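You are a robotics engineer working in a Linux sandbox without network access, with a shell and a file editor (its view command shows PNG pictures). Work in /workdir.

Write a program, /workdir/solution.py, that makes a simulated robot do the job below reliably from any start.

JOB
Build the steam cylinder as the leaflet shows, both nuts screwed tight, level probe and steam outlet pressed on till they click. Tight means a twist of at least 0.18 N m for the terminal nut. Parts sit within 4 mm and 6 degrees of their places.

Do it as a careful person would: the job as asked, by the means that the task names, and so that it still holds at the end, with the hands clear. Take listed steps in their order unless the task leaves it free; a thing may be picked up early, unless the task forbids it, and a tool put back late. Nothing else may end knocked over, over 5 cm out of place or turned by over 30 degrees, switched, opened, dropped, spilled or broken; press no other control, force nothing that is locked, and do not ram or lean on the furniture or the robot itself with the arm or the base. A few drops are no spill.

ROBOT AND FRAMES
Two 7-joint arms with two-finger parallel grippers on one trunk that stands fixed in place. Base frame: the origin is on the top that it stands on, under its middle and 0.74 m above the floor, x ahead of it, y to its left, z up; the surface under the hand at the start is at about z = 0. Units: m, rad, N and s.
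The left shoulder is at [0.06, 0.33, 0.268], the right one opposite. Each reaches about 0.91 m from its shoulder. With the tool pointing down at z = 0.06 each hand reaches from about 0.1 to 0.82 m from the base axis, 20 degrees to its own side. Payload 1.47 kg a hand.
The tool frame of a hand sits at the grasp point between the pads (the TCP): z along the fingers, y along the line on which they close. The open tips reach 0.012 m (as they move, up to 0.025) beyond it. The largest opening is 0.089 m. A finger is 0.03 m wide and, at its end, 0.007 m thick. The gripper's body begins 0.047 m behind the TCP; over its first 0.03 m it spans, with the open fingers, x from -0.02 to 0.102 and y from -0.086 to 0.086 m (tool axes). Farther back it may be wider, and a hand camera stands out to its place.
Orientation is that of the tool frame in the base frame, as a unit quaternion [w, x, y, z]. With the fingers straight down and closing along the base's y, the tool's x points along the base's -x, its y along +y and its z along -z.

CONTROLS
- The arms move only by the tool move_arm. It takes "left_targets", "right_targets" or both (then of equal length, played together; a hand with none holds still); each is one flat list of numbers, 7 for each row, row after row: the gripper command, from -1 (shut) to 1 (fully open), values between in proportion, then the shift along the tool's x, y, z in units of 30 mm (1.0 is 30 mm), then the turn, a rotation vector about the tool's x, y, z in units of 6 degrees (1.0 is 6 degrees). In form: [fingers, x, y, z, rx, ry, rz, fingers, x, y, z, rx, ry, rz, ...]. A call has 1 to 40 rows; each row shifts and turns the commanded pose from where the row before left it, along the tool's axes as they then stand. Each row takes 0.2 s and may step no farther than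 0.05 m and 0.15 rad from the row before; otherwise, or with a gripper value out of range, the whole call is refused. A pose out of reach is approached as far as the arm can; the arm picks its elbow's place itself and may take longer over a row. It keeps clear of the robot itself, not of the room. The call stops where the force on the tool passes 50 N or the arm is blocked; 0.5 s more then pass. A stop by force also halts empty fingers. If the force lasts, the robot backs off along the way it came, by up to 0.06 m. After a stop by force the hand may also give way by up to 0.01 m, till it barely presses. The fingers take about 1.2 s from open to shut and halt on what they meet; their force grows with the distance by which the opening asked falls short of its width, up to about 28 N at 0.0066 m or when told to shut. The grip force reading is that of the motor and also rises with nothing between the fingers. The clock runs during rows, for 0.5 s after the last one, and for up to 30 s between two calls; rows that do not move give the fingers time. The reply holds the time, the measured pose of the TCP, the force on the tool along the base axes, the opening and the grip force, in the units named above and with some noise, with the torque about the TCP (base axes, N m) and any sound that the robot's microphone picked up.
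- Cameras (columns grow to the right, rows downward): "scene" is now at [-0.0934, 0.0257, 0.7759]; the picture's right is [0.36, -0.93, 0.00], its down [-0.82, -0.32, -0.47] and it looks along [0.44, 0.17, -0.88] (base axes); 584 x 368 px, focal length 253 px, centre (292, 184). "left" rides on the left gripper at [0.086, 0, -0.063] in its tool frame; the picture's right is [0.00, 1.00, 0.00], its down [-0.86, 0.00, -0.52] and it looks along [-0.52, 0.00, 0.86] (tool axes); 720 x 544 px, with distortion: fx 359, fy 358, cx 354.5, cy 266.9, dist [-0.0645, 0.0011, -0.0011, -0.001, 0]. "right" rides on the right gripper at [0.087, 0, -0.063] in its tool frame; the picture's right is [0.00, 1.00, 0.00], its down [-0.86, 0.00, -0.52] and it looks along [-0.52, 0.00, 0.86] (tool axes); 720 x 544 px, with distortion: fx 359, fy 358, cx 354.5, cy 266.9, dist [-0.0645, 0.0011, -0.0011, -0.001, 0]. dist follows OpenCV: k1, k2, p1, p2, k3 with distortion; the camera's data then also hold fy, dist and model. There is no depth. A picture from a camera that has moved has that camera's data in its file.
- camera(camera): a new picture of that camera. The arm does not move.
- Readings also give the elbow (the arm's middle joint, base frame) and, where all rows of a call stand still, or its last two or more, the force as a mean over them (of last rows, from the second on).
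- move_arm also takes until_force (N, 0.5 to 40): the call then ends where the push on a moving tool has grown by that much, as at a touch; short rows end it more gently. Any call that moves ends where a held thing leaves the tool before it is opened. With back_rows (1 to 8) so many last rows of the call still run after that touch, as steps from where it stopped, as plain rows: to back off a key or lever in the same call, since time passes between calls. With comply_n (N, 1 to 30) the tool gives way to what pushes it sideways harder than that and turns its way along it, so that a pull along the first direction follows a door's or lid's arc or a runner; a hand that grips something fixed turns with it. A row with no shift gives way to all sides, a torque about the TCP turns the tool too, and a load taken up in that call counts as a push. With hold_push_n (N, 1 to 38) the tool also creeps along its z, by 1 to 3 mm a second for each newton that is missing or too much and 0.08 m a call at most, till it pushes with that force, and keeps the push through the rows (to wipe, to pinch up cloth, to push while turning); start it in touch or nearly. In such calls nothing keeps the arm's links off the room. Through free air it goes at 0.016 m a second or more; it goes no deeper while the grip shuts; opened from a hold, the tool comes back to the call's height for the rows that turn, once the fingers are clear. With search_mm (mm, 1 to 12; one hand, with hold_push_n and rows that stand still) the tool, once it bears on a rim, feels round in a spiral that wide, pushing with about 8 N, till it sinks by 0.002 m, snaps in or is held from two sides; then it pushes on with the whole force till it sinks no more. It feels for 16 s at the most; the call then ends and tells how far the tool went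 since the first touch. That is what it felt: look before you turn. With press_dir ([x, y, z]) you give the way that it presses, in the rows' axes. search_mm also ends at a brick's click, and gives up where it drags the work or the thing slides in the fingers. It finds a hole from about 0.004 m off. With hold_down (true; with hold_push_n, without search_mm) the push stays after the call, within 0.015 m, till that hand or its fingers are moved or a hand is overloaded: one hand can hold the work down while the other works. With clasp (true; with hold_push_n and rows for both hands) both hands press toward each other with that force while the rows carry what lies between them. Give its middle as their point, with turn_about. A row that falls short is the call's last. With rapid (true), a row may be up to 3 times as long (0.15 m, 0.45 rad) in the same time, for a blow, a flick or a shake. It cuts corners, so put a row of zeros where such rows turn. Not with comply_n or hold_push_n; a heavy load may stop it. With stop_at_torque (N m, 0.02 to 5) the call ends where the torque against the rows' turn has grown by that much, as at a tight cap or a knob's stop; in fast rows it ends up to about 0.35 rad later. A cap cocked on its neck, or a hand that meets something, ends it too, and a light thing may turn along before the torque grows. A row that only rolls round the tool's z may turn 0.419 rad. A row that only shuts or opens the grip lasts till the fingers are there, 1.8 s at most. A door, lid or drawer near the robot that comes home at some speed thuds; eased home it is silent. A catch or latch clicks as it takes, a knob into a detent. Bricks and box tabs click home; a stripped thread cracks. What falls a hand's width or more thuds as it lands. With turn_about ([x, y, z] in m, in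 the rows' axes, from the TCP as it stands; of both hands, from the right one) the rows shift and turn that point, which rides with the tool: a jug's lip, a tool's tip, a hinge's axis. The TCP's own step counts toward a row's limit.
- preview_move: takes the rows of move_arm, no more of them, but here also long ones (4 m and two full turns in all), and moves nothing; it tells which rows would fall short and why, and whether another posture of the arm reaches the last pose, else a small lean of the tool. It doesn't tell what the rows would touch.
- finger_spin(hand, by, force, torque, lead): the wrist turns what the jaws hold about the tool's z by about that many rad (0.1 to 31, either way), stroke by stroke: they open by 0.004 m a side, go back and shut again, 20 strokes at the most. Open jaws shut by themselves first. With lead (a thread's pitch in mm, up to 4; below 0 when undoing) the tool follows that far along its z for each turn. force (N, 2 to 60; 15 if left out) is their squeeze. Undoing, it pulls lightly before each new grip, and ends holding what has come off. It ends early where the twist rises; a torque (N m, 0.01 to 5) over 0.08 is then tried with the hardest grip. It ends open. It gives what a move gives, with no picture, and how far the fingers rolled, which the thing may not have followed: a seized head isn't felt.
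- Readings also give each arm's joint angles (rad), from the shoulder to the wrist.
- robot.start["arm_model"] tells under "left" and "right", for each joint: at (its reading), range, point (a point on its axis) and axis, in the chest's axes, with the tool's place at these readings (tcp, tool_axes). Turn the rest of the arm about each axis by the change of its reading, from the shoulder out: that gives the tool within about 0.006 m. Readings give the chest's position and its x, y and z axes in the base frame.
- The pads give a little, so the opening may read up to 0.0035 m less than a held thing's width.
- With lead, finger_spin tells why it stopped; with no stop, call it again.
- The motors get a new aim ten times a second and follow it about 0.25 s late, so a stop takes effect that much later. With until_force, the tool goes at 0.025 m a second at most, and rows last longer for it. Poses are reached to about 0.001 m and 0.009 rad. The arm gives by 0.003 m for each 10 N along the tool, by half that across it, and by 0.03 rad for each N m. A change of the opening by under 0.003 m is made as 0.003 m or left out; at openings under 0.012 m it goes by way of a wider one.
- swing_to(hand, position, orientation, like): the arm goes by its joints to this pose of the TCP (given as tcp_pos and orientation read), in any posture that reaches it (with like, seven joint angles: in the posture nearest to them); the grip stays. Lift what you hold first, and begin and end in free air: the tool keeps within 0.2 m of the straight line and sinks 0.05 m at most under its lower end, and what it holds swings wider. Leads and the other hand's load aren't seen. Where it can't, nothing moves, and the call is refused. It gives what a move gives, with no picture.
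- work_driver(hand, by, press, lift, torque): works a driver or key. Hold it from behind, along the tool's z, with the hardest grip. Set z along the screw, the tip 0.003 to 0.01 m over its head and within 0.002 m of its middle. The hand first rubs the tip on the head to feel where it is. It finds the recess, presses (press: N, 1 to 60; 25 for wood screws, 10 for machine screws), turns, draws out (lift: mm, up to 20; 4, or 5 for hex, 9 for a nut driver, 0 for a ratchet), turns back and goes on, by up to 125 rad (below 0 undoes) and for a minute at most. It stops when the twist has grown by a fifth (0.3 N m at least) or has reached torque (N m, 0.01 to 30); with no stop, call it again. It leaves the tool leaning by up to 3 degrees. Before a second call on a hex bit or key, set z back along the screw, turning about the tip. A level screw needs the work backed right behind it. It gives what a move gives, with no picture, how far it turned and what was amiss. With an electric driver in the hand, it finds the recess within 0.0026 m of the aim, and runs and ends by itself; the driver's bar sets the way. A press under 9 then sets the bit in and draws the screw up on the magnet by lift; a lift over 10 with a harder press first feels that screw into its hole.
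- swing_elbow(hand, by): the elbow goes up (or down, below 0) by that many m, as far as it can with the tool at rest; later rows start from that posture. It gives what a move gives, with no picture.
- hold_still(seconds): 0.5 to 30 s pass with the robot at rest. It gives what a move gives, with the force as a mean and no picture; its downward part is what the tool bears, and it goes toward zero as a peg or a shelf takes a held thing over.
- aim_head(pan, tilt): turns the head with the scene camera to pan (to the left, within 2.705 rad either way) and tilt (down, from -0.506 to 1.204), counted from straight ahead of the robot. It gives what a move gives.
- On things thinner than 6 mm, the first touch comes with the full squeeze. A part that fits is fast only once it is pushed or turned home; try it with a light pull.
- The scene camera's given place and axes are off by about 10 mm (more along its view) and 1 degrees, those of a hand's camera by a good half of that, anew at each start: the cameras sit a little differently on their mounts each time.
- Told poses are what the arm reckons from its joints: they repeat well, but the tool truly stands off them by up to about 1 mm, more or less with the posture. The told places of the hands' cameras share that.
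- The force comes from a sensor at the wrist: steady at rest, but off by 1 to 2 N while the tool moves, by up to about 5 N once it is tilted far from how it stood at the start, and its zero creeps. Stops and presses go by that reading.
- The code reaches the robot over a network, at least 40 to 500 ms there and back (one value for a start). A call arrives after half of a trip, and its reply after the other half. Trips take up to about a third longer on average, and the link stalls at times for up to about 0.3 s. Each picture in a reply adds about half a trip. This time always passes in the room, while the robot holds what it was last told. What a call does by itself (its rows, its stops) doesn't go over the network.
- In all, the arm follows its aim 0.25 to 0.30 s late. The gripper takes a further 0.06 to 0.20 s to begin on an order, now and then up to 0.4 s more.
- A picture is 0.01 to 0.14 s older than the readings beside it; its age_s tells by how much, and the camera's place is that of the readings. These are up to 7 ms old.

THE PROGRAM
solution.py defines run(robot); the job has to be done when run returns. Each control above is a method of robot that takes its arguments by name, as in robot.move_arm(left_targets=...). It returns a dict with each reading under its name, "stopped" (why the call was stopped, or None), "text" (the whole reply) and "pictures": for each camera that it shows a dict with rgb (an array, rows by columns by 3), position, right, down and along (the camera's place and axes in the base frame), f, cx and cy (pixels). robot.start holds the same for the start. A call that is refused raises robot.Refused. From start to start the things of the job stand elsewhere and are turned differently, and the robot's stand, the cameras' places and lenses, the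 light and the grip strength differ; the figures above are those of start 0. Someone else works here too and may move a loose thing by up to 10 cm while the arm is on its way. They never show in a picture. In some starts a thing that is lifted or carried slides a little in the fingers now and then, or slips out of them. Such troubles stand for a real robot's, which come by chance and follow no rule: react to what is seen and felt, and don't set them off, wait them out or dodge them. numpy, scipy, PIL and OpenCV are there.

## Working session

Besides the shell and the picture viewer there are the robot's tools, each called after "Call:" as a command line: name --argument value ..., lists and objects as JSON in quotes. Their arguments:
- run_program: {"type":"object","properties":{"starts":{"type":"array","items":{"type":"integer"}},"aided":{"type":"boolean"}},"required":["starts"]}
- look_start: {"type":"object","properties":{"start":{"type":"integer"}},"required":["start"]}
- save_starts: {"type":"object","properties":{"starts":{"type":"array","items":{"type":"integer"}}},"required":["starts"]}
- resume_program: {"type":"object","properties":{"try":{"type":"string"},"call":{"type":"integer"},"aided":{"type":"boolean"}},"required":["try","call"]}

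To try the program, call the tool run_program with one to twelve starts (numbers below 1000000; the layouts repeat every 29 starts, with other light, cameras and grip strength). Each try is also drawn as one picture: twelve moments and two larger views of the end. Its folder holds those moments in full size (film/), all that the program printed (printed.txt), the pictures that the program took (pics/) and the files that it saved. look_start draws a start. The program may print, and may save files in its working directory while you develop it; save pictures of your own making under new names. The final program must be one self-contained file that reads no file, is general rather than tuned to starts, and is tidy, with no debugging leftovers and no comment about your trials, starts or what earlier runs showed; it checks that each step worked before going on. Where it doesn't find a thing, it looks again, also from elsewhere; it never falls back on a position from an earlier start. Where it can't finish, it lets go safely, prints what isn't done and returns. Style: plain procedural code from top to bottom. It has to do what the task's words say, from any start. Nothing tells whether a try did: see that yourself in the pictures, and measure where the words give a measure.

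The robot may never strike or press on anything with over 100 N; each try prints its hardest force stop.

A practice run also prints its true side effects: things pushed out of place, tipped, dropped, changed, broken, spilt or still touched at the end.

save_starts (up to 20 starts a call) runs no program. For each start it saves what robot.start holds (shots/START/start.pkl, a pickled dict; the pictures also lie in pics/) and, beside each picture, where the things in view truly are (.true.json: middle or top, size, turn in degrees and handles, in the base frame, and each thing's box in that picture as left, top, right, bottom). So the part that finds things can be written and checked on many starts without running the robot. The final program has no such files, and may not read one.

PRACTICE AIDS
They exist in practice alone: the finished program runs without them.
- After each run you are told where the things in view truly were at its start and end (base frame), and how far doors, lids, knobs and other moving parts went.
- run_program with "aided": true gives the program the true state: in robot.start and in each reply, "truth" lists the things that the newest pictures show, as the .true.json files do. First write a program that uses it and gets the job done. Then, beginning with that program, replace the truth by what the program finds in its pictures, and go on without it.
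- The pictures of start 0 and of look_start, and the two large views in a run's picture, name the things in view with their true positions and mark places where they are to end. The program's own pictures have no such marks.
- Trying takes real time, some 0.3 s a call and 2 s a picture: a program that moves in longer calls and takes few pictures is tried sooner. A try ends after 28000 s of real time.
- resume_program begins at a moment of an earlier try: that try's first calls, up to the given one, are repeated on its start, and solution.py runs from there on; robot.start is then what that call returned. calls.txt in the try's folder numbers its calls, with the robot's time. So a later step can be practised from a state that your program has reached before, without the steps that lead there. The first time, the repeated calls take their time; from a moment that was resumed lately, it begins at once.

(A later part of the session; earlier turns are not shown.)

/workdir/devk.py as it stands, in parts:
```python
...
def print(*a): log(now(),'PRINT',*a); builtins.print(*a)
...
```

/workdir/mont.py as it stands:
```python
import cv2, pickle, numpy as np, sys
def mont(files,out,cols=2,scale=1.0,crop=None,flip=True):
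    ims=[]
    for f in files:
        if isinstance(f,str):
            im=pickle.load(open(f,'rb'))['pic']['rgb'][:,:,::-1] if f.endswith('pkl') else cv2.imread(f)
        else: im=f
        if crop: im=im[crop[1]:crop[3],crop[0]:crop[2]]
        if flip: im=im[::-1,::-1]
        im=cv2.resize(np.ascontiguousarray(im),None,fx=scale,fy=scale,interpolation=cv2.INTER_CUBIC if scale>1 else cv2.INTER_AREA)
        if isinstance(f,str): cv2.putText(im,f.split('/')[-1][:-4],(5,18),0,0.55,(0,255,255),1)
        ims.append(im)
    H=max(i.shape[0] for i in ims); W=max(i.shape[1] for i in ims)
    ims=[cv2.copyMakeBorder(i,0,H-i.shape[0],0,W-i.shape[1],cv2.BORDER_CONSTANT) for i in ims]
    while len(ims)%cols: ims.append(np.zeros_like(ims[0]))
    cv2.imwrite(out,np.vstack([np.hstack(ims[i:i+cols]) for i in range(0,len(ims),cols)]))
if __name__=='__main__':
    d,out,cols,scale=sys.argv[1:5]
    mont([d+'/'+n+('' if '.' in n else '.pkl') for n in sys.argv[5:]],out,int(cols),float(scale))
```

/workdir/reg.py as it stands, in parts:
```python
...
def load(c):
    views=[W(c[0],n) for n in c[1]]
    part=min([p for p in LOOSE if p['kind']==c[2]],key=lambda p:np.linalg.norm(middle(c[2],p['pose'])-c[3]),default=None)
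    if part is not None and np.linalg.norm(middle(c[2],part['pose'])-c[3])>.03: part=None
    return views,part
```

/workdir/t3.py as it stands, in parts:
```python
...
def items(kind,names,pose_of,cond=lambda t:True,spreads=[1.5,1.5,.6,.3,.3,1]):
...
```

```bash
cd /workdir; cat src/g_plan.py; cat src/b_motion.py | head -150
```

```text
# ---------------------------------------------------------------- planning grasps

def site(z, width, depth, rank=0, y=0, turned=(0, 0, 0), least=5):
    """A place for the pads, in mm; rank 0 is best.

    They close along its y. The tips pass it by depth, or by least when they lean.
    """
    return {"frame": shift(0, y / 1000, z / 1000) @ turn(np.radians(turned)), "width": width / 1000,
            "depth": depth / 1000, "least": min(least, depth) / 1000, "rank": rank}


ENDWAYS = ((90, 0, 0), (-90, 0, 0))
BETWEEN_PINS = (-25, 25, -22, 22, -28, 28)
SITES = {
    "strainer": [site(99, 12.8, 10), site(70, 30.2, 12, 2), site(44, 30.2, 12, 3), site(16, 30.2, 12, 4)],
    "electrode": [site(145, 5.7, 24, turned=(0, 0, 90)), site(145, 5.7, 24, 2), site(104, 13.3, 6, 4),
                  site(60, 60, 3, 5, least=2)],
    "bar": [site(5, 26, 3.5, turned=(0, 0, 90))] + [site(8, 26, 5, 1, y, (0, 0, 90)) for y in (-47, 47)]
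    + [site(5, 26, 3.5, 3, y, (0, 0, 90)) for y in BETWEEN_PINS]
    + [site(5, 10, 0, 4, y, ENDWAYS[0]) for y in BETWEEN_PINS],
    "gasket": [site(2.5, 8.4, 2, 0, y) for y in (71.4, -71.4)],
    "lid": [site(16, 24, 8, turned=(0, 0, angle)) for angle in range(0, 360, 15)],
    "washer": [site(2.4, 24, 4.5), site(3.8, 24, 4.5, 4, least=0)],
    "nut": [site(9, 25.6, 5), site(6, 25.6, 5, 1), site(12.5, 25.6, 5, 1)]
    + [site(7, 14, 7, 3, turned=way) for way in ENDWAYS],
    "probe": [site(46, 16, 8), site(52, 16, 8, 2), site(18, 4.8, 6, 3, least=2), site(9, 4.8, 6, 4, least=2)]
    + [site(28, 55.8, 6, 4, turned=way) for way in ENDWAYS],
    "outlet": [site(36, 22.8, 9), site(10, 33.6, 9, 1)]
    + [site(23, 45.8, 9, 3, turned=way, least=-7) for way in ENDWAYS],
}
LEANS = (0, -15, -30, 15, 25, 33, -45, -68)
MOST_SLOPE = dict.fromkeys(SITES, 0.35) | {"bar": 0.72}  # of the line on which the fingers close

# The tilts in which a part is laid down to be gripped anew, the one nearest to its seat first; and where.
STAGES = {"strainer": (0, 90), "electrode": (86,), "nut": (0, 90, 180), "probe": (90,), "outlet": (101, 0, 180)}
SPOTS = [(0.09, -0.36), (0.04, -0.36), (0.12, -0.33), (-0.125, -0.27), (-0.125, -0.2), (0.05, 0.14), (0.05, 0.22),
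         (-0.125, -0.12), (0.12, -0.11), (0.05, 0.29), (-0.06, 0.28)]
RAILS = (-0.085, 0.19, 0.022)  # the gasket's holder

# Held by its faces, the bar is set on one long edge, leaning so far that it falls flat.
FALLING_BAR = shift(x=0.013) @ about_y(50) @ shift(x=-0.013)

# How far above the board these may be let go, if the fingers stand out below them.
MOST_DROP = {"washer": 0.02, "gasket": 0.014}

# Round the board: table, wall and what stands beyond its two ends.
SURROUNDINGS = [box(-600, 600, -900, 900, -50, 0), box(385, 500, -900, 900, 0, 900), box(-170, 170, -900, -443, 0, 78),
                box(-170, 170, -900, -475, 0, 150), box(-200, 200, 440, 900, 0, 60)]
UNDER_RIM = [tube(81, 12, 133, hole=74)]  # this room cannot be reached from above
TRUNK = [tube(55, 0, 800), tube(65, 0, 340, x=60, y=330), tube(65, 0, 340, x=60, y=-330)]
ROOMY, TIGHT, GROUND_GAP = 0.004, 0.001, 0.0012
TRAVEL_LEVEL, OVER_STUDS = 0.26, 0.205
FAILED = []  # hand and pose of the grasps and placements that have just failed


def shape(solids, pose=np.eye(4)):
    """Solids prepared for clearance checks."""
    return {"solids": solids, "points": apply(pose, surface(solids, 0.005)), "back": inverse(pose),
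            "centres": np.array([solid["centre"] for solid in solids]),
            "sizes": np.array([solid["size"] for solid in solids])}


@lru_cache(maxsize=None)
def hand_shape(opening, closing_to=None):
    return shape(fingers(opening, closing_to) + HAND_BODY)


@lru_cache(maxsize=None)
def part_shape(kind):
    return shape(SOLIDS[kind])


def is_hooked(part):
    """Whether it is the gasket, hanging from a stud down over the shell's rim."""
    return part is not None and part["kind"] == "gasket" and tilt(part["pose"]) > 45


def obstacles(*without):
    """All that the hands must keep off, but for these parts."""
    fixed = SURROUNDINGS if any(map(is_hooked, without)) else SURROUNDINGS + UNDER_RIM
    return [shape(*body) for body in bodies(*without) + [(fixed, SCENE["board"]), (TRUNK, np.eye(4))]]


def keeps_off(points, body, margin):
    """Whether all the points stay margin away from the body."""
    local = apply(body["back"], points)
    near = ((body["centres"] + body["sizes"] + margin > local.min(axis=0))
            & (body["centres"] - body["sizes"] - margin < local.max(axis=0)))
    return all(distance_to(body["solids"][k], local).min() >= margin for k in np.flatnonzero(near.all(axis=1)))


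def is_clear(body, pose, room, margin):
    """Whether the body stays margin away from what is beside it and GROUND_GAP above what is under it."""
    pose = shift(z=max(margin - GROUND_GAP, 0)) @ pose
    points, back = apply(pose, body["points"]), inverse(pose)
    return (all(keeps_off(points, other, margin) for other in room)
            and all(keeps_off(apply(back, other["points"]), body, margin) for other in room))


def lean_of(tool):
    return np.degrees(np.arctan2(-tool[..., 2, 0], -tool[..., 2, 2]))


def outward_heading(hand, point):
    return heading(point[:2] - ROBOT["arms"][hand]["point"][0][:2])


def strain(hand, tool):
    """How awkward a pose is: the arm folded or stretched, the wrist rolled far, the hand leaning."""
    distance = np.linalg.norm(tool[:2, 3] - ROBOT["arms"][hand]["point"][0][:2])
    roll = wrapped(heading(tool[:3, 1]) + 90 - outward_heading(hand, tool[:3, 3]))
    return 4 * abs(distance - 0.4) + abs(roll) / 360 + abs(lean_of(tool)) / 12 + 8 * abs(tool[2, 1])


def raised(tool, points, level):
    """The tool's pose, lifted until none of the points that ride with it is below level."""
    return shift(z=max(0, level - apply(tool, points)[:, 2].min())) @ tool


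def is_possible(hand, tool, points):
    """Whether the arm can take this pose, with the points that ride on it well away from the other arm's shoulder."""
    from_shoulder = apply(tool, points) - ROBOT["arms"][other_hand(hand)]["point"][0]
    return np.linalg.norm(from_shoulder[:, :2], axis=1).min() > 0.15 and posture(hand, tool) is not None


def tops(hand, tool, points):
    """The possible poses at travelling height: straight above this one, then ever farther aside."""
    for distance, angle in [(0, 0), *product((0.06, 0.12), (180, 0, 90, -90))]:
        aside = apply(about_z(outward_heading(hand, tool[:3, 3]) + angle), [distance, 0, 0])
        top = shift(*aside) @ raised(tool, points, TRAVEL_LEVEL)
        if is_possible(hand, top, points):
            yield top


def in_reach(hand, tool, points, room):
    """Whether the arm can come down to this pose with its forearm clear of the room."""
    if (any(hand == failed[0] and is_near(tool, failed[1], 0.05, 12) for failed in FAILED)
            or not is_possible(hand, tool, points)
            or not is_possible(hand, raised(shift(z=0.09) @ tool, points, OVER_STUDS + 0.025), points)
            or next(tops(hand, tool, points), None) is None):
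        return False
    model = ROBOT["arms"][hand]
    elbow, wrist, axis = model["point"][3], model["point"][5], model["axis"][4]
    along = np.linspace(wrist, wrist + 0.8 * axis * (axis @ (elbow - wrist)), 8)
    forearm = apply(arm_chain(model, posture(hand, tool))[4], along)
    return all(keeps_off(forearm, other, 0.052) for other in room)


def turned_copies(kind, pose):
    """The poses in which the part looks just the same."""
    if kind not in SYMMETRY:
        pose = shift(*pose[:3, 3]) @ about_z(heading(pose[:3, 2])) @ about_y(tilt(pose))
    return pose @ TURNS[::SYMMETRY.get(kind, 15) // 15]


def fingerprint(pose):
    return (pose.round(4) + 0).tobytes()


def pad_points(place, lean, headroom):
    """Where on the pad the site may lie so that the pad's lower corner stays off the ground: across and depth."""
    sine, cosine = np.sin(np.radians(lean)), np.cos(np.radians(lean))
    spare = headroom - GROUND_GAP - 0.0003 - 0.015 * abs(sine)
    options = [(across, min(place["depth"], (spare + across * sine) / cosine))
               for across in np.array([0, 4, -4, 8, -8, 11, -11]) / 1000]
    options = [(across, depth) for across, depth in options if depth >= (place["least"] if lean else 0)]
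    options = options[:1] + [option for option in options[1:] if abs(option[0]) == 0.008]
    return options + [(across, depth / 2) for across, depth in options if not lean]


def grasps(kind, pose):
    """All ways to take the part, best first. Each has the tool's pose and the grip: the part in the tool's frame."""
    found, tried = [], set()
    bottom = apply(pose, part_shape(kind)["points"])[:, 2].min()
    levels = sorted(levels_near(middle(kind, pose)), key=lambda level: abs(level - bottom))[:2]
    levels += [0] * int(bottom > 0.03)
    places = [dict(place, depth=place["depth"] + 0.005 * hangs(kind, pose)) for place in SITES[kind]]
    for place, copy in product(places, turned_copies(kind, pose)):
        frame = copy @ place["frame"]
        pitch = np.degrees(np.arctan2(-frame[2, 0], frame[2, 2]))
        facing = frame @ about_y(-pitch)
        if abs(frame[2, 1]) > MOST_SLOPE[kind] or fingerprint(facing) in tried:
            continue
        tried.add(fingerprint(facing))
        height = frame[2, 3] - abs(frame[2, 1]) * (place["width"] / 2 + 0.012)
        for lean in LEANS:
            for across, depth in {pad for level in levels for pad in pad_points(place, lean, height - level)}:
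                pad = shift(across, 0, finger_reach(place["width"]) - depth)
                hold = pad @ about_y(lean - 180)
                tool, grip = facing @ inverse(hold), hold @ about_y(pitch) @ inverse(place["frame"])
                cost = place["rank"] + 150 * (place["depth"] - depth) + 150 * abs(across)
                found += [{"kind": kind, "hand": hand, "tool": tool, "grip": grip, "width": place["width"], "pad": pad,
                           "cost": cost + strain(hand, tool)} for hand in HANDS]
    return sorted(found, key=lambda grasp: grasp["cost"])


def load_points(grasp):
    """Points of the hand and of the part that it holds, in the tool's frame."""
    return np.vstack([hand_shape(grasp["width"])["points"], apply(grasp["grip"], part_shape(grasp["kind"])["points"])])


def opening_for(grasp, margin):
    return grasp["width"] + 3 * margin + 0.002


def can_take(grasp, room, margin):
    """Whether the hand fits round the part, clear of the room, and the arm gets there."""
    part = [part_shape(grasp["kind"])]
    return (is_clear(hand_shape(opening_for(grasp, margin), grasp["width"]), grasp["tool"], room, margin)
            and is_clear(hand_shape(grasp["width"] + 0.002), inverse(grasp["grip"]), part, 0.0002)
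            and in_reach(grasp["hand"], grasp["tool"], load_points(grasp), room))


def is_flimsy(grasp):
    """Whether only a corner of the pads holds a nut; that will do to turn it over on the spot, but not to carry it."""
    return grasp["kind"] == "nut" and lean_of(grasp["tool"]) < -50


def goal_at(kind, pose, lowest_lean, highest_lean):
    return {"pose": pose, "copies": turned_copies(kind, pose), "leans": (lowest_lean, highest_lean)}


def placements(grasp, goal, room):
    """Poses of the tool that bring the part to the goal and leave the hand room to open, best first."""
    opened = hand_shape(grasp["width"] + 0.007, grasp["width"])
    tools, (lowest, highest) = goal["copies"] @ inverse(grasp["grip"]), goal["leans"]
    slopes, leans = abs(tools[:, 2, 1]), lean_of(tools)
    tools = tools[(slopes < MOST_SLOPE[grasp["kind"]]) & (leans > lowest) & (leans < highest)]
    if is_flimsy(grasp):
        tools = [tool for tool in tools if is_near(tool, grasp["tool"], 0.06, 95)]
    for margin, low in product((ROOMY, 0.0005), sorted(tools, key=lambda tool: strain(grasp["hand"], tool))):
        tool = raised(low, opened["points"], BOARD_TOP + GROUND_GAP + 0.0003)
        if (tool[2, 3] - low[2, 3] < MOST_DROP.get(grasp["kind"], 0.009) and is_clear(opened, tool, room, margin)
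                and in_reach(grasp["hand"], tool, load_points(grasp), room)):
            yield tool


def transfers(kind, pose, goals, room, margins):
    """Each grasp that can bring the part from this pose to one of the goals, with that goal."""
    reached = {}
    for margin, grasp in product(margins, grasps(kind, pose)):
        key = (grasp["hand"], fingerprint(grasp["grip"]), is_flimsy(grasp) and fingerprint(grasp["tool"]))
        if key not in reached:
            reached[key] = next((goal for goal in goals if next(placements(grasp, goal, room), None) is not None), None)
        if reached[key] and (margin >= ROOMY or lean_of(grasp["tool"]) > -40) and can_take(grasp, room, margin):
            yield dict(grasp, opening=opening_for(grasp, margin)), reached[key]


def free_spots(kind, part_tilt, room):
    """Goals on the board where the part can be laid down in this tilt."""
    steepest = 56 if kind == "gasket" else 46
    headings = (0, 90) if kind == "bar" else (0,) if part_tilt % 180 == 0 else (45, 75, 100)
    for spot, angle in product([(x, y, BOARD_TOP) for x, y in SPOTS] + [RAILS] * (kind == "gasket"), headings):
        pose = resting(kind, apply(SCENE["board"], spot), spot[2], part_tilt, angle)
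        if is_clear(part_shape(kind), shift(z=0.002) @ pose, room, 0.012):
            goal = goal_at(kind, pose, -steepest, steepest)
            if kind == "bar":
                falling = [copy @ FALLING_BAR @ TURNS[::12] for copy in goal["copies"]]
                goal["copies"] = np.vstack([goal["copies"], *falling])
            yield goal


def plans(part, seat, room):
    """Grasps with their goals: the seat if that can be done at once, else a spot from which to go on."""
    kind = part["kind"]
    yield from transfers(kind, part["pose"], [seat], room, (ROOMY, TIGHT))
    known = [seat]
    for part_tilt in STAGES.get(kind, (0,)):
        onward = list(known)
        spots = (spot for spot in free_spots(kind, part_tilt, room)
                 if np.linalg.norm((spot["pose"] - part["pose"])[:3, 3]) > 0.01
                 and any(transfers(kind, spot["pose"], onward, room, (0.006,))))
        while some := list(islice(spots, 3)):
            yield from transfers(kind, part["pose"], some, room, (ROOMY, TIGHT))
            known += some


def ways_out(kind, pose, room):
    """The directions in which the part is free to slide or roll, those first that lead to the most open place."""
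    ways, body = [], part_shape(kind)
    apart = [other for other in room if is_clear(body, shift(z=0.003) @ pose, [other], -0.002)]
    for way in (about_z(heading(pose[:3, 2])) @ TURNS[6::12] if rolls(pose) else TURNS[::3])[:, :3, 0]:
        ends = [shift(*(way * distance)) @ pose for distance in np.arange(0.01, 0.065, 0.01)]
        free = list(takewhile(lambda end: is_clear(body, shift(z=0.003) @ end, apart, 0), ends))
        if len(free) > 1:
            openness = sum(can_take(grasp, room, ROOMY) for grasp in grasps(kind, free[-1])[:240:3])
            ways.append((openness, way, len(free) * 0.01))
    return [way[1:] for way in ranked(ways) if way[0]]


def drags(kind, pose, room):
    """Ways to draw the part out by the shut fingertips on its top: the hand, its two poses and the part's new one."""
    crown = np.r_[middle(kind, pose)[:2], apply(pose, part_shape(kind)["points"])[:, 2].max()]
    crowns = [crown] + [crown + side * pose[:3, 2] for side in (-0.03, 0.03) if kind == "strainer"]
    ways, shut = ways_out(kind, pose, room), hand_shape(0)
    for (way, distance), lean, crown, side, hand in product(ways, (0, 15, 30, 45), crowns, (-1, 1), HANDS):
        corner = hand_pose(crown + 0.005 * way, heading(way) + 90 + 90 * side, side * lean)
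        start = corner @ shift(-0.015 * side, 0, -finger_reach(0))
        stroke = way * min(distance, 0.04)
        lag = stroke / 2 * rolls(pose)
        end = shift(*stroke[:2], -np.linalg.norm(lag) * np.tan(np.radians(lean))) @ start
        if all(is_clear(shut, shift(z=-0.002) @ tool, room, TIGHT) and in_reach(hand, tool, shut["points"], room)
               for tool in poses_between(start, end, 0.02)):
            yield hand, start, shift(*stroke) @ start, shift(*(stroke - lag)) @ pose

# ---------------------------------------------------------------- arms

def call(control, **arguments):
    reply = getattr(ROBOT["robot"], control)(**arguments)
    ROBOT["now"].update(reply)
    if any(line.startswith("heard") and "snap" in line for line in reply["text"].splitlines()):
        CLICKS.append(reply["time_s"])
    return reply


def other_hand(hand):
    return HANDS[1 - HANDS.index(hand)]


def reading(hand, name):
    return ROBOT["now"][hand + "_" + name]


def tool_pose(hand):
    w, x, y, z = reading(hand, "orientation")
    pose = shift(*reading(hand, "tcp_pos"))
    pose[:3, :3] = Rotation.from_quat([x, y, z, w]).as_matrix()
    return pose


def arm_model(told):
    """The arm in the base frame, with each joint as a twist matrix."""
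    model = {key: np.array(value, float) for key, value in told.items()}
    model["point"] += ROBOT["now"]["chest position"]
    model["tool"] = shift(*(model["tcp"] + ROBOT["now"]["chest position"]))
    model["tool"][:3, :3] = model["tool_axes"].T
    model["twists"] = np.zeros((7, 4, 4))
    model["twists"][:, :3, :3] = np.cross(np.eye(3), model["axis"][:, None])
    model["twists"][:, :3, 3] = np.cross(model["point"], model["axis"])
    return model


def arm_chain(model, joints):
    """For each link the pose that takes it from where the model has it to where these angles put it."""
    change, twists = (joints - model["at"])[:, None, None], model["twists"]
    steps = np.eye(4) + np.sin(change) * twists + (1 - np.cos(change)) * twists @ twists
    return np.array(list(accumulate(steps, np.matmul)))


def solve_arm(model, goal, elbow):
    """Joint angles that put the tool at goal with the third joint at elbow, or None."""
    outward = apply(goal, [0, 0, -0.2]) - model["point"][0]
    joints = np.array([np.radians(heading(outward)) * model["axis"][0, 2], 0.2, elbow, 1.6, 0, 1.3, 0])
    moving = [0, 1, 3, 4, 5, 6]
    for count in range(20):
        links = arm_chain(model, joints)
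        tool, twists = links[6] @ model["tool"], links @ model["twists"] @ inverse(links)
        axes = twists[:, [2, 0, 1], [1, 2, 0]]
        error = np.concatenate([goal[:3, 3] - tool[:3, 3], 0.3 * turn_vector(goal @ inverse(tool))])
        if count == 0:
            joints[6] = error[3:] @ axes[6] / 0.3
        elif np.linalg.norm(error) < 3e-4:
            return wrapped(joints, 2 * np.pi)
        else:
            jacobian = np.hstack([(twists @ tool[:, 3])[:, :3], 0.3 * axes])[moving]
            step = np.linalg.solve(jacobian @ jacobian.T + 2e-5 * np.eye(6), jacobian @ error)
            joints[moving] += step * min(1, 0.5 / max(abs(step).max(), 1e-9))
    return None


def posture(hand, goal):
    """Joint angles that reach goal with the elbow up and well inside the limits, or None."""
    model = ROBOT["arms"][hand]
    for elbow in (0, 0.5, -0.5):
        joints = solve_arm(model, goal, elbow)
        if joints is None or joints[3] < 0.55:
            return None
        lowest, highest = model["range"].T
        if (joints > lowest + 0.08).all() and (joints < highest - 0.08).all() and joints[5] > 0.2:
            return joints
    return None


def poses_between(start, goal, step):
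    """Poses along the straight way, both ends included, at most step apart."""
    way, spin = goal[:3, 3] - start[:3, 3], turn_vector(inverse(start) @ goal)
    count = int(np.clip(np.ceil(max(np.linalg.norm(way) / step, np.linalg.norm(spin) / 0.13)), 1, 40))
    return [shift(*(way * share)) @ start @ turn(spin * share) for share in np.linspace(0, 1, count + 1)]


def rows_to(hand, goal, step):
    """The arguments for move_arm that take the hand straight to goal."""
    poses, rows = poses_between(AIM[hand], goal, step), []
    command = np.clip(2 * OPENING[hand] / FULL_OPENING - 1, -1, 1)
    for before, after in zip(poses, poses[1:]):
        change = inverse(before) @ after
        rows += [command, *change[:3, 3] / 0.03, *turn_vector(change) / np.radians(6)]
    return {hand + "_targets": [float(value) for value in rows]}


def reachable(hand, goal):
    return "every row is in reach" in ROBOT["robot"].preview_move(**rows_to(hand, goal, 0.04))["text"]


def move(hand, goal, step=0.03, **options):
    """Moves in a straight line. With options, a stop is left for the caller to judge."""
    start = AIM[hand]
    reply = call("move_arm", **rows_to(hand, goal, step), **options)
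    reached = tool_pose(hand)
    short = "out of reach" in reply["text"]
    if reply["stopped"] and "until_force" in options and not short:
        way = unit(goal[:3, 3] - start[:3, 3])
        AIM[hand] = shift(*(way * (way @ (reached[:3, 3] - goal[:3, 3])))) @ goal
    elif reply["stopped"] or short or "hold_push_n" in options:
        AIM[hand] = reached
    else:
        AIM[hand] = goal
    if short or (reply["stopped"] and not options):
        raise Trouble("the %s hand was stopped: %s" % (hand, reply["stopped"] or "out of reach"))
    return reply


def settle(hand, goal, tip=(0, 0, 0)):
    """Trims away what the joints' friction leaves between the tool's point tip and its place at goal."""
    for _ in range(3):
        error = apply(goal, tip) - apply(tool_pose(hand), tip)
        if np.linalg.norm(error[:2]) < 0.0003:
            break
        move(hand, shift(*(0.7 * error[:2])) @ AIM[hand])


def jaws(hand, opening):
    OPENING[hand] = opening
    move(hand, AIM[hand])
    return reading(hand, "gripper_width")


def swing(hand, goal):
    """Goes by the joints to goal, through free air. False if the arm cannot take that pose."""
    joints = posture(hand, goal)
    if joints is None:
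        return False
    x, y, z, w = Rotation.from_matrix(goal[:3, :3]).as_quat().tolist()
    try:
        reply = call("swing_to", hand=hand, position=goal[:3, 3].tolist(), orientation=[w, x, y, z],
                     like=joints.tolist())
    except ROBOT["robot"].Refused:
        return False
    AIM[hand] = tool_pose(hand) if reply["stopped"] else goal
    if reply["stopped"]:
        raise Trouble("the %s hand was stopped: %s" % (hand, reply["stopped"]))
    return True
```

```bash
cd /workdir; for d in runs/*; do n=$(ls $d/v*.pkl 2>/dev/null | wc -l); [ $n -gt 12 ] && echo "$(basename $d):$n"; done | tr '\n' ' '; echo; grep -h -B0 -A12 "DROP washer" runs/*/log.txt | grep -E "DROP washer|stock|lead|PRINT" | cut -c1-200 | head -70; cat devinj.py
```

```text
019_start0:45 019_start2:103 021_start0:156 021_start2:111 021_start6:35 021_start9:106 022_start59:76 022_start62:94 022_start65:93 022_start68:112 022_start69:196 022_start74:72 023_start103:112 023_start106:116 023_start112:131 023_start114:108 023_start88:143 023_start90:126 023_start91:138 023_start92:106 023_start94:118 023_start97:112 023_start98:194 023_start99:142 026_start124:108 026_start133:124 026_start142:108 026_start144:124 027_start129:713 027_start130:749 027_start131:382 027_start134:754 027_start136:489 027_start137:988 028_start146:128 028_start152:116 028_start158:108 028_start159:181 028_start160:121 028_start161:142 028_start163:127 028_start165:123 028_start166:129 028_start167:106 028_start168:108 028_start169:121 029_start175:136 029_start178:131 029_start181:116 029_start184:172 029_start185:118 029_start186:95 029_start190:112 029_start193:175 029_start196:121 029_start199:118 029_start201:130 029_start202:14 031_start204:118 031_start207:120 031_start210:138 031_start213:125 031_start214:161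 031_start215:122 031_start219:125 031_start220:118 031_start222:116 031_start228:119 031_start230:156 031_start231:118 032_start0:58 032_start2:56 032_start30:75 032_start33:98 032_start36:41 032_start39:81 032_start40:47 032_start44:143 032_start45:84 032_start54:47 032_start6:27 032_start9:102 035_start16:30 035_start22:36 035_start27:30 035_start3:30 036_start13:121 036_start14:112 036_start2:90 036_start21:65 036_start23:74 036_start24:108 036_start6:53 036_start9:95 037_start1016:116 037_start1018:108 037_start1019:155 037_start1022:125 037_start1025:114 037_start1026:120 037_start1027:122 037_start1031:114 037_start1034:138 037_start1040:145 037_start1042:110 037_start1043:118 038_start1044:46 038_start1045:50 038_start1046:46 038_start1047:92 038_start1048:98 038_start1049:42 038_start1050:49 038_start1053:64 039_start1057:110 039_start1058:116 039_start1061:108 039_start1064:97 039_start1065:126 039_start1067:99 040_start1065:28 041_start1068:108 041_start1069:132 041_start1070:104 041_start1071:108 041_start1072:136 041_start1073:110 041_start1074:118 041_start1075:119 041_start1076:141 041_start1077:155 041_start1078:106 041_start1079:108 044_start261:35 045_start265:36 050_start283:27 051_start1080:116 051_start1081:151 051_start1082:102 051_start1083:102 051_start1084:109 051_start1085:102 051_start1086:156 051_start1087:127 
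# practice only: drops one kind of part again and again near the shell
RNG=np.random.default_rng()
INJ={'left':0}
present0=present
def present(hand,goal,height):
    g=HELD[hand]
    if INJ['left'] and goal['leans'][1]<40:
        INJ['left']-=1; INJ['tries']=0
        tool=next(placements(dict(g,grip=g['planned']),goal,obstacles())); top=next(tops(hand,tool,riding(hand))); park(other_hand(hand)); lift_clear(hand)
        if RNG.random()<.9:
            d=apply(about_z(RNG.uniform(0,360)),[RNG.uniform(.025,.08) if g['kind']=='gasket' else RNG.uniform(0,.05),0,0])[:2]
            if g['kind']=='strainer': d=np.array([RNG.uniform(-.05,.16),RNG.uniform(-.36,-.06)]) if RNG.random()<.7 else d*2
            travel(hand,shift(*d)@top@about_z(RNG.uniform(-1,1)*min(.09,np.linalg.norm(d))*400))
        else:
            travel(hand,top); move(hand,shift(z=RNG.uniform(0,1)*(tool[2,3]+height-top[2,3]))@top)
        log(now(),'  INJECT',g['kind'],r1(middle(g['kind'],AIM[hand]@g['grip'])-SCENE['shell'][:3,3]))
        jaws(hand,g['width']+.006); jaws(hand,0); raise Trouble('injected')
    return present0(hand,goal,height)
def run(robot):
    connect(robot)
    take_stock([s[0] for s in STEPS],get_bearings()); target=RNG.choice(TARGETS); log('TARGET',target)
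    for i,step in enumerate(STEPS):
        INJ.update(left=4*(step[0]==target),tries=0); k=0
        while INJ['tries']<3:
            INJ['tries']+=1
            try: do_step(i,k>0); log(now(),'RESULT',step[0],'ok',k); break
            except Trouble as t: log(now(),'PRINT',t); k+=1
            except Exception: log(traceback.format_exc()); return
        else:
            log(now(),'RESULT',step[0],'FAILED',[(t['centre'],t['tilt'],t['yaw']) for t in TRUTH['last'] if step[0] in t['name']]); return
        if step[0]==target: return
TARGETS=['gasket']
```

```bash
cd /workdir; for f in runs/*/log.txt; do awk -v F=$f '/STEP/{w=($0 ~ /washer/)} w && /(DROP|INJECT|left the tool|lead|stock|PRINT|RESULT)/{print substr(F,6,16), substr($0,1,170)}' $f; done | grep -v "lead.*\(nut\|probe\|outlet\)" | cut -c1-190 | head -90; grep -l "washer" runs/*/printed.txt | while read f; do echo $f $(grep -c "washer" $f) $(tail -1 $f); done
```

```text
021_start0/log.t  754.3   40 #369 PRINT Trying again: the washer cannot be brought to its place in this grip
021_start0/log.t  830.8   49 #405 stock 5 of 5 o[205, -145] t101 p[186, -68] t90 w[322, -39] t0 n[280, -27] t0 n[197, 82] t0
023_start98/log.  535.9   41 #290 PRINT Trying again: the washer was not found
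023_start98/log.  618.7   52 #331   leads washer ['0.15 [321.2, -78.4, 23.4]', '0.11 [462.7, -348.8, 14.4]', '0.10 [425.1, -348.9, 14.4]']
023_start98/log.  669.9   54 #357   leads washer ['0.11 [427.4, -349.3, 14.4]', '0.08 [535.5, 353.5, 14.2]']
023_start98/log.  700.2   55 #372 stock 5 of 6 o[242, -251] t101 p[259, -323] t90 w[321, -78] t0 n[207, -62] t0 n[178, -272] t110
023_start98/log.  715.8   55 #380 PRINT Trying again: the washer was not found
023_start98/log.  813.6   65 #429   leads washer ['0.15 [321.4, -78.7, 23.6]', '0.11 [424.2, -348.7, 14.4]', '0.09 [465.3, -349.0, 14.4]']
023_start98/log.  866.1   66 #455   leads washer ['0.11 [423.8, -348.9, 14.4]', '0.10 [383.8, -348.9, 14.3]', '0.10 [450.0, -349.2, 14.4]']
023_start98/log.  917.9   68 #478 stock 5 of 6 o[242, -251] t101 p[259, -323] t90 w[321, -79] t0 n[207, -62] t0 n[178, -272] t109
023_start98/log.  977.8   69 #512 PRINT Trying again: the washer was not found
023_start98/log. 1018.5   77 #533 stock 5 of 5 o[243, -250] t101 p[260, -323] t90 w[321, -139] t0 n[208, -62] t0 n[178, -272] t110
027_start129/log 2021.4  221 #954 stock 6 of 6 o[208, -31] t101 p[224, -138] t90 w[321, -43] t0 w[320, 19] t0 n[208, -87] t0 n[268, 34] t0
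027_start129/log 2053.6  222 #969   INJECT washer [348.1, 170.7, 264.5]
027_start129/log 2056.7  222 #971 PRINT injected
027_start129/log 2100.1  226 #994   lead 1 v260,261,262,263 0.14 washer [574.7, 386.4, 2.5] t0.0 h0 ERR [275.7, 191.4, -32.5] true t90 y129
027_start129/log 2106.5  227 #998   lead 2 v260,261,262,263 0.10 washer [267.2, -252.1, 14.4] t0.0 h-0 ERR [-52.8, -271.1, -9.6] true t0 y-90
027_start129/log 2123.3  228 #1007   lead 3 v260,261,262,263 0.10 washer [222.2, -252.4, 14.2] t0.0 h-0 ERR [-97.8, -271.4, -9.8] true t0 y-90
027_start129/log 2134.8  228 #1013   lead 4 v260,261,262,263 0.08 washer [423.9, -252.3, 14.3] t0.0 h-0 ERR [103.9, -271.3, -9.7] true t0 y-90
027_start129/log 2171.9  232 #1032   lead 0 v273,274,275,276 0.16 washer [321.0, 18.9, 23.5] t0.0 h0 ERR [1.0, -0.1, -0.5] true t0 y-90
027_start129/log 2171.9  232 #1032   lead 1 v273,274,275,276 0.11 washer [229.7, -252.6, 14.4] t0.0 h0 ERR [-90.3, -271.6, -9.6] true t0 y-90
027_start129/log 2180.8  233 #1037   lead 2 v273,274,275,276 0.10 washer [224.1, -252.2, 14.3] t0.0 h0 ERR [-95.9, -271.2, -9.7] true t0 y-90
027_start129/log 2206.5  235 #1052   lead 0 v281,282,283,284 0.18 washer [320.7, 17.6, 23.5] t0.0 h-0 ERR [0.7, -1.4, -0.5] true t0 y-90
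027_start129/log 2206.5  235 #1052   lead 1 v281,282,283,284 0.11 washer [480.8, 619.3, 2.6] t0.0 h-0 ERR [181.8, 424.3, -32.4] true t90 y129
027_start129/log 2220.7  235 #1058   lead 2 v281,282,283,284 0.11 washer [265.1, 603.2, 14.6] t0.0 h-0 ERR [-33.9, 408.2, -20.4] true t90 y129
027_start129/log 2232.3  236 #1064   lead 3 v281,282,283,284 0.10 washer [566.3, 375.5, 2.6] t0.0 h0 ERR [267.3, 180.5, -32.4] true t90 y129
027_start129/log 2238.6  237 #1068 stock 5 of 6 o[209, -31] t101 p[224, -138] t90 w[320, 19] t0 n[208, -87] t0 n[269, 34] t0
027_start129/log 2334.1  239 #1108 PRINT the washer does not sit in its place
027_start129/log 2356.2  242 #1121   lead 0 v299,300,301,302 0.12 washer [378.7, -253.0, 14.4] t0.0 h0 ERR [78.7, -448.0, -20.6] true t90 y129
027_start129/log 2372.4  243 #1128   lead 1 v299,300,301,302 0.11 washer [265.0, -251.5, 14.4] t0.0 h0 ERR [-35.0, -446.5, -20.6] true t90 y129
027_start129/log 2390.2  244 #1136   lead 2 v299,300,301,302 0.10 washer [229.5, -252.2, 14.3] t0.0 h0 ERR [-70.5, -447.2, -20.7] true t90 y129
027_start129/log 2401.7  245 #1142   lead 3 v299,300,301,302 0.09 washer [311.5, -252.2, 14.4] t0.0 h-0 ERR [11.5, -447.2, -20.6] true t90 y129
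027_start129/log 2438.1  248 #1161   lead 0 v311,312,313,314 0.13 washer [363.6, -253.0, 14.4] t0.0 h0 ERR [63.6, -448.0, -20.6] true t90 y129
027_start129/log 2453.4  249 #1168   lead 1 v311,312,313,314 0.11 washer [318.2, -252.3, 14.4] t0.0 h0 ERR [18.2, -447.3, -20.6] true t90 y129
027_start129/log 2471.6  250 #1176   lead 2 v311,312,313,314 0.11 washer [322.6, -251.8, 14.1] t0.0 h0 ERR [22.6, -446.8, -20.9] true t90 y129
027_start129/log 2491.3  251 #1184   lead 3 v311,312,313,314 0.10 washer [234.0, 608.6, 14.6] t0.0 h0 ERR [-121.0, 378.6, -130.4] true t0 y-5
027_start129/log 2522.4  253 #1200   lead 0 v323,324,325,326 0.13 washer [359.5, 609.0, 14.6] t0.0 h0 ERR [4.5, 379.0, -130.4] true t0 y-5
027_start129/log 2534.2  253 #1205   lead 1 v323,324,325,326 0.12 washer [259.7, 607.3, 14.7] t0.0 h0 ERR [-95.3, 377.3, -130.3] true t0 y-5
027_start129/log 2545.0  254 #1211   lead 2 v323,324,325,326 0.09 washer [566.6, 373.4, 2.5] t0.0 h-0 ERR [211.6, 143.4, -142.5] true t0 y-5
027_start129/log 2551.2  255 #1215 stock 4 of 5 o[209, -31] t101 p[224, -138] t90 n[208, -87] t0 n[269, 34] t0
027_start129/log 2551.2  255 #1215 RESULT washer ok 2
027_start129/log 2551.2  255 #1215 PRINT the washer was not found
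027_start129/log 2576.5  258 #1229   lead 0 v334,335,336,337 0.12 washer [385.6, -252.9, 14.4] t0.0 h-0 ERR [85.6, -447.9, -20.6] true t90 y129
027_start129/log 2593.2  259 #1236   lead 1 v334,335,336,337 0.10 washer [254.2, 608.1, 14.4] t0.0 h0 ERR [-100.8, 378.1, -130.6] true t0 y-5
027_start129/log 2605.6  260 #1242   lead 2 v334,335,336,337 0.09 washer [306.9, 610.0, 14.5] t0.0 h-0 ERR [-48.1, 380.0, -130.5] true t0 y-5
027_start129/log 2629.5  264 #1256   lead 0 v344,345,346,347 0.10 washer [223.1, -250.1, 14.7] t0.0 h0 ERR [-76.9, -445.1, -20.3] true t90 y129
027_start129/log 2637.7  265 #1261   lead 1 v344,345,346,347 0.09 washer [265.1, -252.4, 14.2] t0.0 h0 ERR [-34.9, -447.4, -20.8] true t90 y129
027_start129/log 2653.8  266 #1269   lead 2 v344,345,346,347 0.09 washer [281.2, -251.6, 14.4] t0.0 h0 ERR [-18.8, -446.6, -20.6] true t90 y129
027_start129/log 2691.4  268 #1288   lead 0 v354,355,356,357 0.10 washer [432.6, 615.0, 2.3] t0.0 h-0 ERR [77.6, 385.0, -142.7] true t0 y-5
027_start129/log 2705.5  269 #1294   lead 1 v354,355,356,357 0.10 washer [221.0, 608.8, 14.6] t0.0 h-0 ERR [-79.0, 413.8, -20.4] true t90 y129
027_start129/log 2717.1  270 #1300   lead 2 v354,355,356,357 0.10 washer [265.8, 607.3, 14.7] t0.0 h-0 ERR [-89.2, 377.3, -130.3] true t0 y-5
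027_start129/log 2725.1  270 #1304 stock 4 of 5 o[208, -31] t101 p[224, -138] t90 n[208, -88] t0 n[269, 34] t0
027_start129/log 2725.1  270 #1304 PRINT the washer was not found
027_start129/log 2751.2  274 #1318   lead 0 v366,367,368,369 0.12 washer [384.2, -253.1, 14.3] t0.0 h-0 ERR [84.2, -448.1, -20.7] true t90 y129
027_start129/log 2767.9  275 #1325   lead 1 v366,367,368,369 0.11 washer [231.4, -252.1, 14.2] t0.0 h-0 ERR [-68.6, -447.1, -20.8] true t90 y129
027_start129/log 2779.1  276 #1331   lead 2 v366,367,368,369 0.10 washer [321.1, -251.3, 14.2] t0.0 h0 ERR [21.1, -446.3, -20.8] true t90 y129
027_start129/log 2796.3  277 #1339   lead 3 v366,367,368,369 0.10 washer [239.9, -252.3, 14.2] t0.0 h-0 ERR [-60.1, -447.3, -20.8] true t90 y129
027_start129/log 2849.2  281 #1363   lead 0 v378,379,380,381 0.19 washer [463.3, -253.4, 14.5] t0.0 h0 ERR [163.3, -448.4, -20.5] true t90 y129
027_start129/log 2864.9  282 #1370   lead 1 v378,379,380,381 0.11 washer [227.4, -252.9, 14.4] t0.0 h-0 ERR [-72.6, -447.9, -20.6] true t90 y129
027_start129/log 2877.8  283 #1376   lead 2 v378,379,380,381 0.11 washer [310.1, -252.6, 14.4] t0.0 h-0 ERR [10.1, -447.6, -20.6] true t90 y129
027_start129/log 2894.1  284 #1384   lead 3 v378,379,380,381 0.08 washer [259.2, 608.8, 14.5] t0.0 h0 ERR [-95.8, 378.8, -130.5] true t0 y-5
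027_start129/log 2925.7  286 #1400   lead 0 v390,391,392,393 0.12 washer [566.5, 377.4, 2.7] t0.0 h0 ERR [211.5, 147.4, -142.3] true t0 y-5
027_start129/log 2935.5  287 #1404   lead 1 v390,391,392,393 0.11 washer [219.3, 609.2, 14.6] t0.0 h-0 ERR [-80.7, 414.2, -20.4] true t90 y129
027_start129/log 2946.4  288 #1410   lead 2 v390,391,392,393 0.10 washer [259.8, 604.1, 14.5] t0.0 h-0 ERR [-95.2, 374.1, -130.5] true t0 y-5
027_start129/log 2954.4  289 #1414   lead 3 v390,391,392,393 0.10 washer [480.3, 618.9, 2.6] t0.0 h-0 ERR [125.3, 388.9, -142.4] true t0 y-5
027_start129/log 2965.5  290 #1420 stock 4 of 5 o[209, -31] t101 p[224, -138] t90 n[208, -87] t0 n[269, 34] t0
027_start129/log 2965.5  290 #1420 PRINT the washer was not found
027_start129/log 2991.1  293 #1434   lead 0 v403,404,405,406 0.15 washer [571.9, 372.1, 2.4] t0.0 h-0 ERR [216.9, 142.1, -142.6] true t0 y-5
027_start129/log 3000.1  294 #1438   lead 1 v403,404,405,406 0.10 washer [227.7, -252.0, 14.2] t0.0 h0 ERR [-72.3, -447.0, -20.8] true t90 y129
027_start129/log 3030.8  297 #1456   lead 0 v410,411,412,413 0.19 washer [462.4, -253.3, 14.5] t0.0 h0 ERR [162.4, -448.3, -20.5] true t90 y129
027_start129/log 3046.8  298 #1463   lead 1 v410,411,412,413 0.11 washer [316.1, -252.1, 14.2] t0.0 h-0 ERR [16.1, -447.1, -20.8] true t90 y129
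027_start129/log 3064.6  299 #1471   lead 2 v410,411,412,413 0.10 washer [237.3, -251.8, 14.3] t0.0 h0 ERR [-62.7, -446.8, -20.7] true t90 y129
027_start129/log 3093.0  300 #1484   lead 3 v410,411,412,413 0.09 washer [284.5, -251.9, 14.3] t0.0 h-0 ERR [-15.5, -446.9, -20.7] true t90 y129
027_start129/log 3129.8  302 #1503   lead 0 v422,423,424,425 0.14 washer [488.9, 627.7, 2.6] t0.0 h0 ERR [133.9, 397.7, -142.4] true t0 y-5
027_start129/log 3143.8  303 #1509   lead 1 v422,423,424,425 0.12 washer [261.3, 607.6, 14.7] t0.0 h-0 ERR [-93.7, 377.6, -130.3] true t0 y-5
027_start129/log 3155.3  304 #1515   lead 2 v422,423,424,425 0.11 washer [434.4, 620.0, 2.7] t0.0 h-0 ERR [79.4, 390.0, -142.3] true t0 y-5
027_start129/log 3166.0  305 #1521   lead 3 v422,423,424,425 0.08 washer [566.4, 375.8, 2.6] t0.0 h0 ERR [211.4, 145.8, -142.4] true t0 y-5
027_start129/log 3172.0  305 #1525 stock 4 of 5 o[209, -31] t101 p[224, -138] t90 n[208, -88] t0 n[269, 34] t0
027_start129/log 3172.0  305 #1525 PRINT the washer was not found
027_start129/log 3172.0  305 #1525 RESULT washer FAILED [([0.355, 0.23, 0.145], 0, -5.0), ([0.3, 0.195, 0.035], 90, 129.0)]
027_start130/log 2395.0  310 #1143 stock 6 of 6 o[303, -291] t101 p[224, -100] t86 w[320, -139] t0 w[320, -79] t0 n[282, -219] t0 n[222, -20] t0
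027_start130/log 2419.2  311 #1153   INJECT washer [319.9, -139.3, 74.7]
027_start130/log 2421.8  311 #1155 PRINT injected
027_start130/log 2487.6  316 #1186   lead 1 v346,347,348,349 0.11 washer [531.7, 246.7, 14.5] t0.0 h0 ERR [211.7, 326.7, -9.5] true t0 y-90
027_start130/log 2508.8  317 #1195   lead 2 v346,347,348,349 0.10 washer [533.2, 409.8, 14.5] t0.0 h0 ERR [213.2, 489.8, -9.5] true t0 y-90
027_start130/log 2527.5  318 #1203   lead 3 v346,347,348,349 0.09 washer [531.2, 226.6, 14.5] t0.0 h0 ERR [211.2, 306.6, -9.5] true t0 y-90
027_start130/log 2574.6  322 #1226 stock 6 of 6 o[303, -291] t101 p[223, -99] t90 w[320, -79] t0 n[282, -219] t0 n[222, -20] t0 w[337, -157] t0
027_start130/log 2634.0  324 #1256 RESULT washer ok 1
027_start130/log 2663.3  325 #1271   INJECT washer [336.4, -157.0, 110.6]
027_start130/log 2666.0  325 #1273 PRINT injected
runs/007_start0/printed.txt 3 [{'name': 'tall strainer', 'centre': [0.457, -0.158, 0.066], 'size': [0.03, 0.03, 0.108], 'yaw': 125.0, 'tilt': 0, 'foot_top_z': [0.012, 0.12]}]
runs/019_start2/printed.txt 1 Not done: electrode, bar, gasket, lid, washer, washer, nut, nut, probe, outlet
runs/021_start0/printed.txt 1 Not done: nut, probe, outlet
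runs/021_start6/printed.txt 1 Not done: bar, gasket, lid, washer, washer, nut, nut, probe, outlet
runs/023_start98/printed.txt 3 Not done: nut, probe, outlet
runs/028_start161/printed.txt 2 The steam cylinder is built.
runs/028_start167/printed.txt 1 Not done: bar, gasket, lid, washer, washer, nut, nut, probe, outlet
runs/029_start202/printed.txt 1 Not done: strainer, electrode, electrode, bar, gasket, lid, washer, washer, nut, nut, probe, outlet
runs/031_start230/printed.txt 1 Not done: gasket, lid, washer, washer, nut, nut, probe, outlet
runs/033_start233/printed.txt 1 Not done: strainer, electrode, electrode, bar, gasket, lid, washer, washer, nut, nut, probe, outlet
runs/037_start1016/printed.txt 1 Not done: strainer, electrode, electrode, bar, gasket, lid, washer, washer, nut, nut, probe, outlet
runs/049_start283/printed.txt 1 Not done: bar, gasket, lid, washer, washer, nut, nut, probe, outlet
runs/052_start306/printed.txt 8 Not done: washer, nut, nut, probe, outlet
```

```bash
cd /workdir; cp -r src src_052_copy 2>/dev/null; rm -rf src_052_copy; diff -r src src_052 && echo same; for f in runs/027*/log.txt; do grep -E "INJECT washer|RESULT washer" $f | sed "s#^#${f:5:12} #" | cut -c1-160; done; cat > t112.py <<'E'
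exec(open('/workdir/off.py').read())
# distinct resting states of washers in run 027
for d in sorted(glob.glob('runs/027_*')):
    last={}
    for f in sorted(glob.glob(d+'/v*.pkl')):
        p=pickle.load(open(f,'rb'))
        for t in p['truth'] or []:
            if 'washer' in t['name']: last.setdefault((tuple(np.round(np.array(t['centre'])*1000).astype(int).tolist()),t['tilt']),[]).append(int(f[-7:-4]))
    for k,v in last.items():
        if len(v)>4: print(d[5:],k,v[0],v[-1],len(v))
E
python3 t112.py
```

```text
same
027_start129 2053.6  222 #969   INJECT washer [348.1, 170.7, 264.5]
027_start129 2551.2  255 #1215 RESULT washer ok 2
027_start129 3172.0  305 #1525 RESULT washer FAILED [([0.355, 0.23, 0.145], 0, -5.0), ([0.3, 0.195, 0.035], 90, 129.0)]
027_start130 2419.2  311 #1153   INJECT washer [319.9, -139.3, 74.7]
027_start130 2634.0  324 #1256 RESULT washer ok 1
027_start130 2663.3  325 #1271   INJECT washer [336.4, -157.0, 110.6]
027_start130 3275.2  370 #1573 RESULT washer FAILED [([0.356, 0.132, 0.145], 1, -67.0), ([0.357, 0.032, 0.121], 2, -26.0)]
027_start131 1646.0  195 #765   INJECT washer [321.0, -89.9, 228.8]
027_start131 1806.7  207 #848 RESULT washer ok 1
027_start131 1836.2  207 #863   INJECT washer [348.4, -97.8, 221.6]
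027_start131 1999.8  220 #950 RESULT washer ok 1
027_start134 3222.9  286 #1415   INJECT washer [317.3, -41.8, 148.1]
027_start134 3724.3  321 #1650 RESULT washer FAILED [([0.319, 0.019, 0.024], 5, -102.0), ([0.283, -0.031, 0.015], 180, -179.0)]
027_start134 4148.5  353 #1843 RESULT washer FAILED [([0.319, 0.019, 0.024], 5, -102.0), ([0.283, -0.031, 0.015], 180, -179.0)]
027_start136 2026.6  245 #844   INJECT washer [320.2, 68.4, 84.7]
027_start136 2159.2  254 #902 RESULT washer ok 1
027_start136 2183.4  255 #913   INJECT washer [319.5, 8.9, 53.8]
027_start136 2618.1  284 #1105 RESULT washer FAILED [([0.358, 0.28, 0.158], 0, -31.0), ([0.34, 0.172, 0.06], 136, -82.0)]
027_start137 4554.6  479 #2372 RESULT washer FAILED [([0.313, 0.039, 0.015], 0, -112.0), ([0.343, -0.024, 0.023], 90, 65.0)]
027_start137 5293.6  534 #2760 RESULT washer FAILED [([0.313, 0.039, 0.015], 0, -112.0), ([0.343, -0.024, 0.023], 90, 65.0)]
027_start129 ((320, 20, 24), 0) 1 79 79
027_start129 ((320, -40, 24), 0) 1 79 79
027_start129 ((320, 19, 24), 0) 80 292 213
027_start129 ((320, -41, 24), 0) 80 257 178
027_start129 ((299, 195, 35), 90) 258 294 37
027_start129 ((355, 230, 145), 0) 295 471 177
027_start129 ((300, 195, 35), 90) 295 590 296
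027_start129 ((354, 228, 145), 0) 472 713 242
027_start129 ((297, 192, 35), 90) 591 713 123
027_start130 ((320, -80, 24), 0) 1 368 368
027_start130 ((320, -140, 24), 0) 1 343 343
027_start130 ((336, -158, 15), 0) 344 374 31
027_start130 ((356, 131, 145), 1) 370 400 31
027_start130 ((337, -158, 15), 0) 375 399 25
027_start130 ((356, 132, 145), 1) 401 511 111
027_start130 ((357, 32, 121), 2) 401 511 111
027_start130 ((355, 133, 144), 1) 512 749 238
027_start130 ((358, 32, 121), 2) 512 713 202
027_start130 ((358, 33, 121), 2) 714 749 36
027_start131 ((320, -30, 24), 0) 1 160 160
027_start131 ((320, -90, 24), 0) 1 160 160
027_start131 ((320, -31, 24), 0) 161 250 90
027_start131 ((321, -89, 24), 0) 161 229 69
027_start131 ((347, -97, 15), 180) 230 256 27
027_start131 ((356, 183, 165), 0) 252 297 46
027_start131 ((347, -104, 15), 180) 257 277 21
027_start131 ((356, 81, 165), 180) 279 355 57
027_start131 ((355, 181, 165), 0) 298 380 83
027_start131 ((356, 80, 165), 180) 313 332 20
027_start131 ((355, 81, 165), 180) 356 382 27
027_start134 ((320, 20, 24), 0) 1 42 42
027_start134 ((320, -40, 24), 0) 1 357 357
027_start134 ((319, 20, 24), 1) 43 71 29
027_start134 ((319, 20, 24), 0) 72 380 309
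027_start134 ((283, -31, 15), 180) 358 754 397
027_start134 ((319, 19, 24), 0) 381 405 25
027_start134 ((319, 19, 24), 5) 406 522 117
027_start134 ((319, 19, 24), 6) 523 754 232
027_start136 ((320, 70, 24), 0) 1 69 69
027_start136 ((320, 10, 24), 0) 1 288 80
027_start136 ((320, 69, 24), 0) 70 271 202
027_start136 ((320, 9, 24), 0) 70 277 208
027_start136 ((359, 283, 158), 0) 273 289 17
027_start136 ((358, 280, 158), 0) 290 356 67
027_start136 ((227, 114, 15), 180) 290 300 11
027_start136 ((340, 172, 60), 136) 302 478 177
027_start136 ((356, 283, 158), 0) 357 478 122
027_start136 ((312, 183, 35), 90) 479 489 11
027_start136 ((342, 173, 60), 138) 479 489 11
027_start137 ((320, 20, 24), 0) 1 152 145
027_start137 ((320, -40, 24), 0) 1 152 152
027_start137 ((313, 39, 15), 0) 153 987 786
027_start137 ((343, -24, 23), 90) 153 988 836
```

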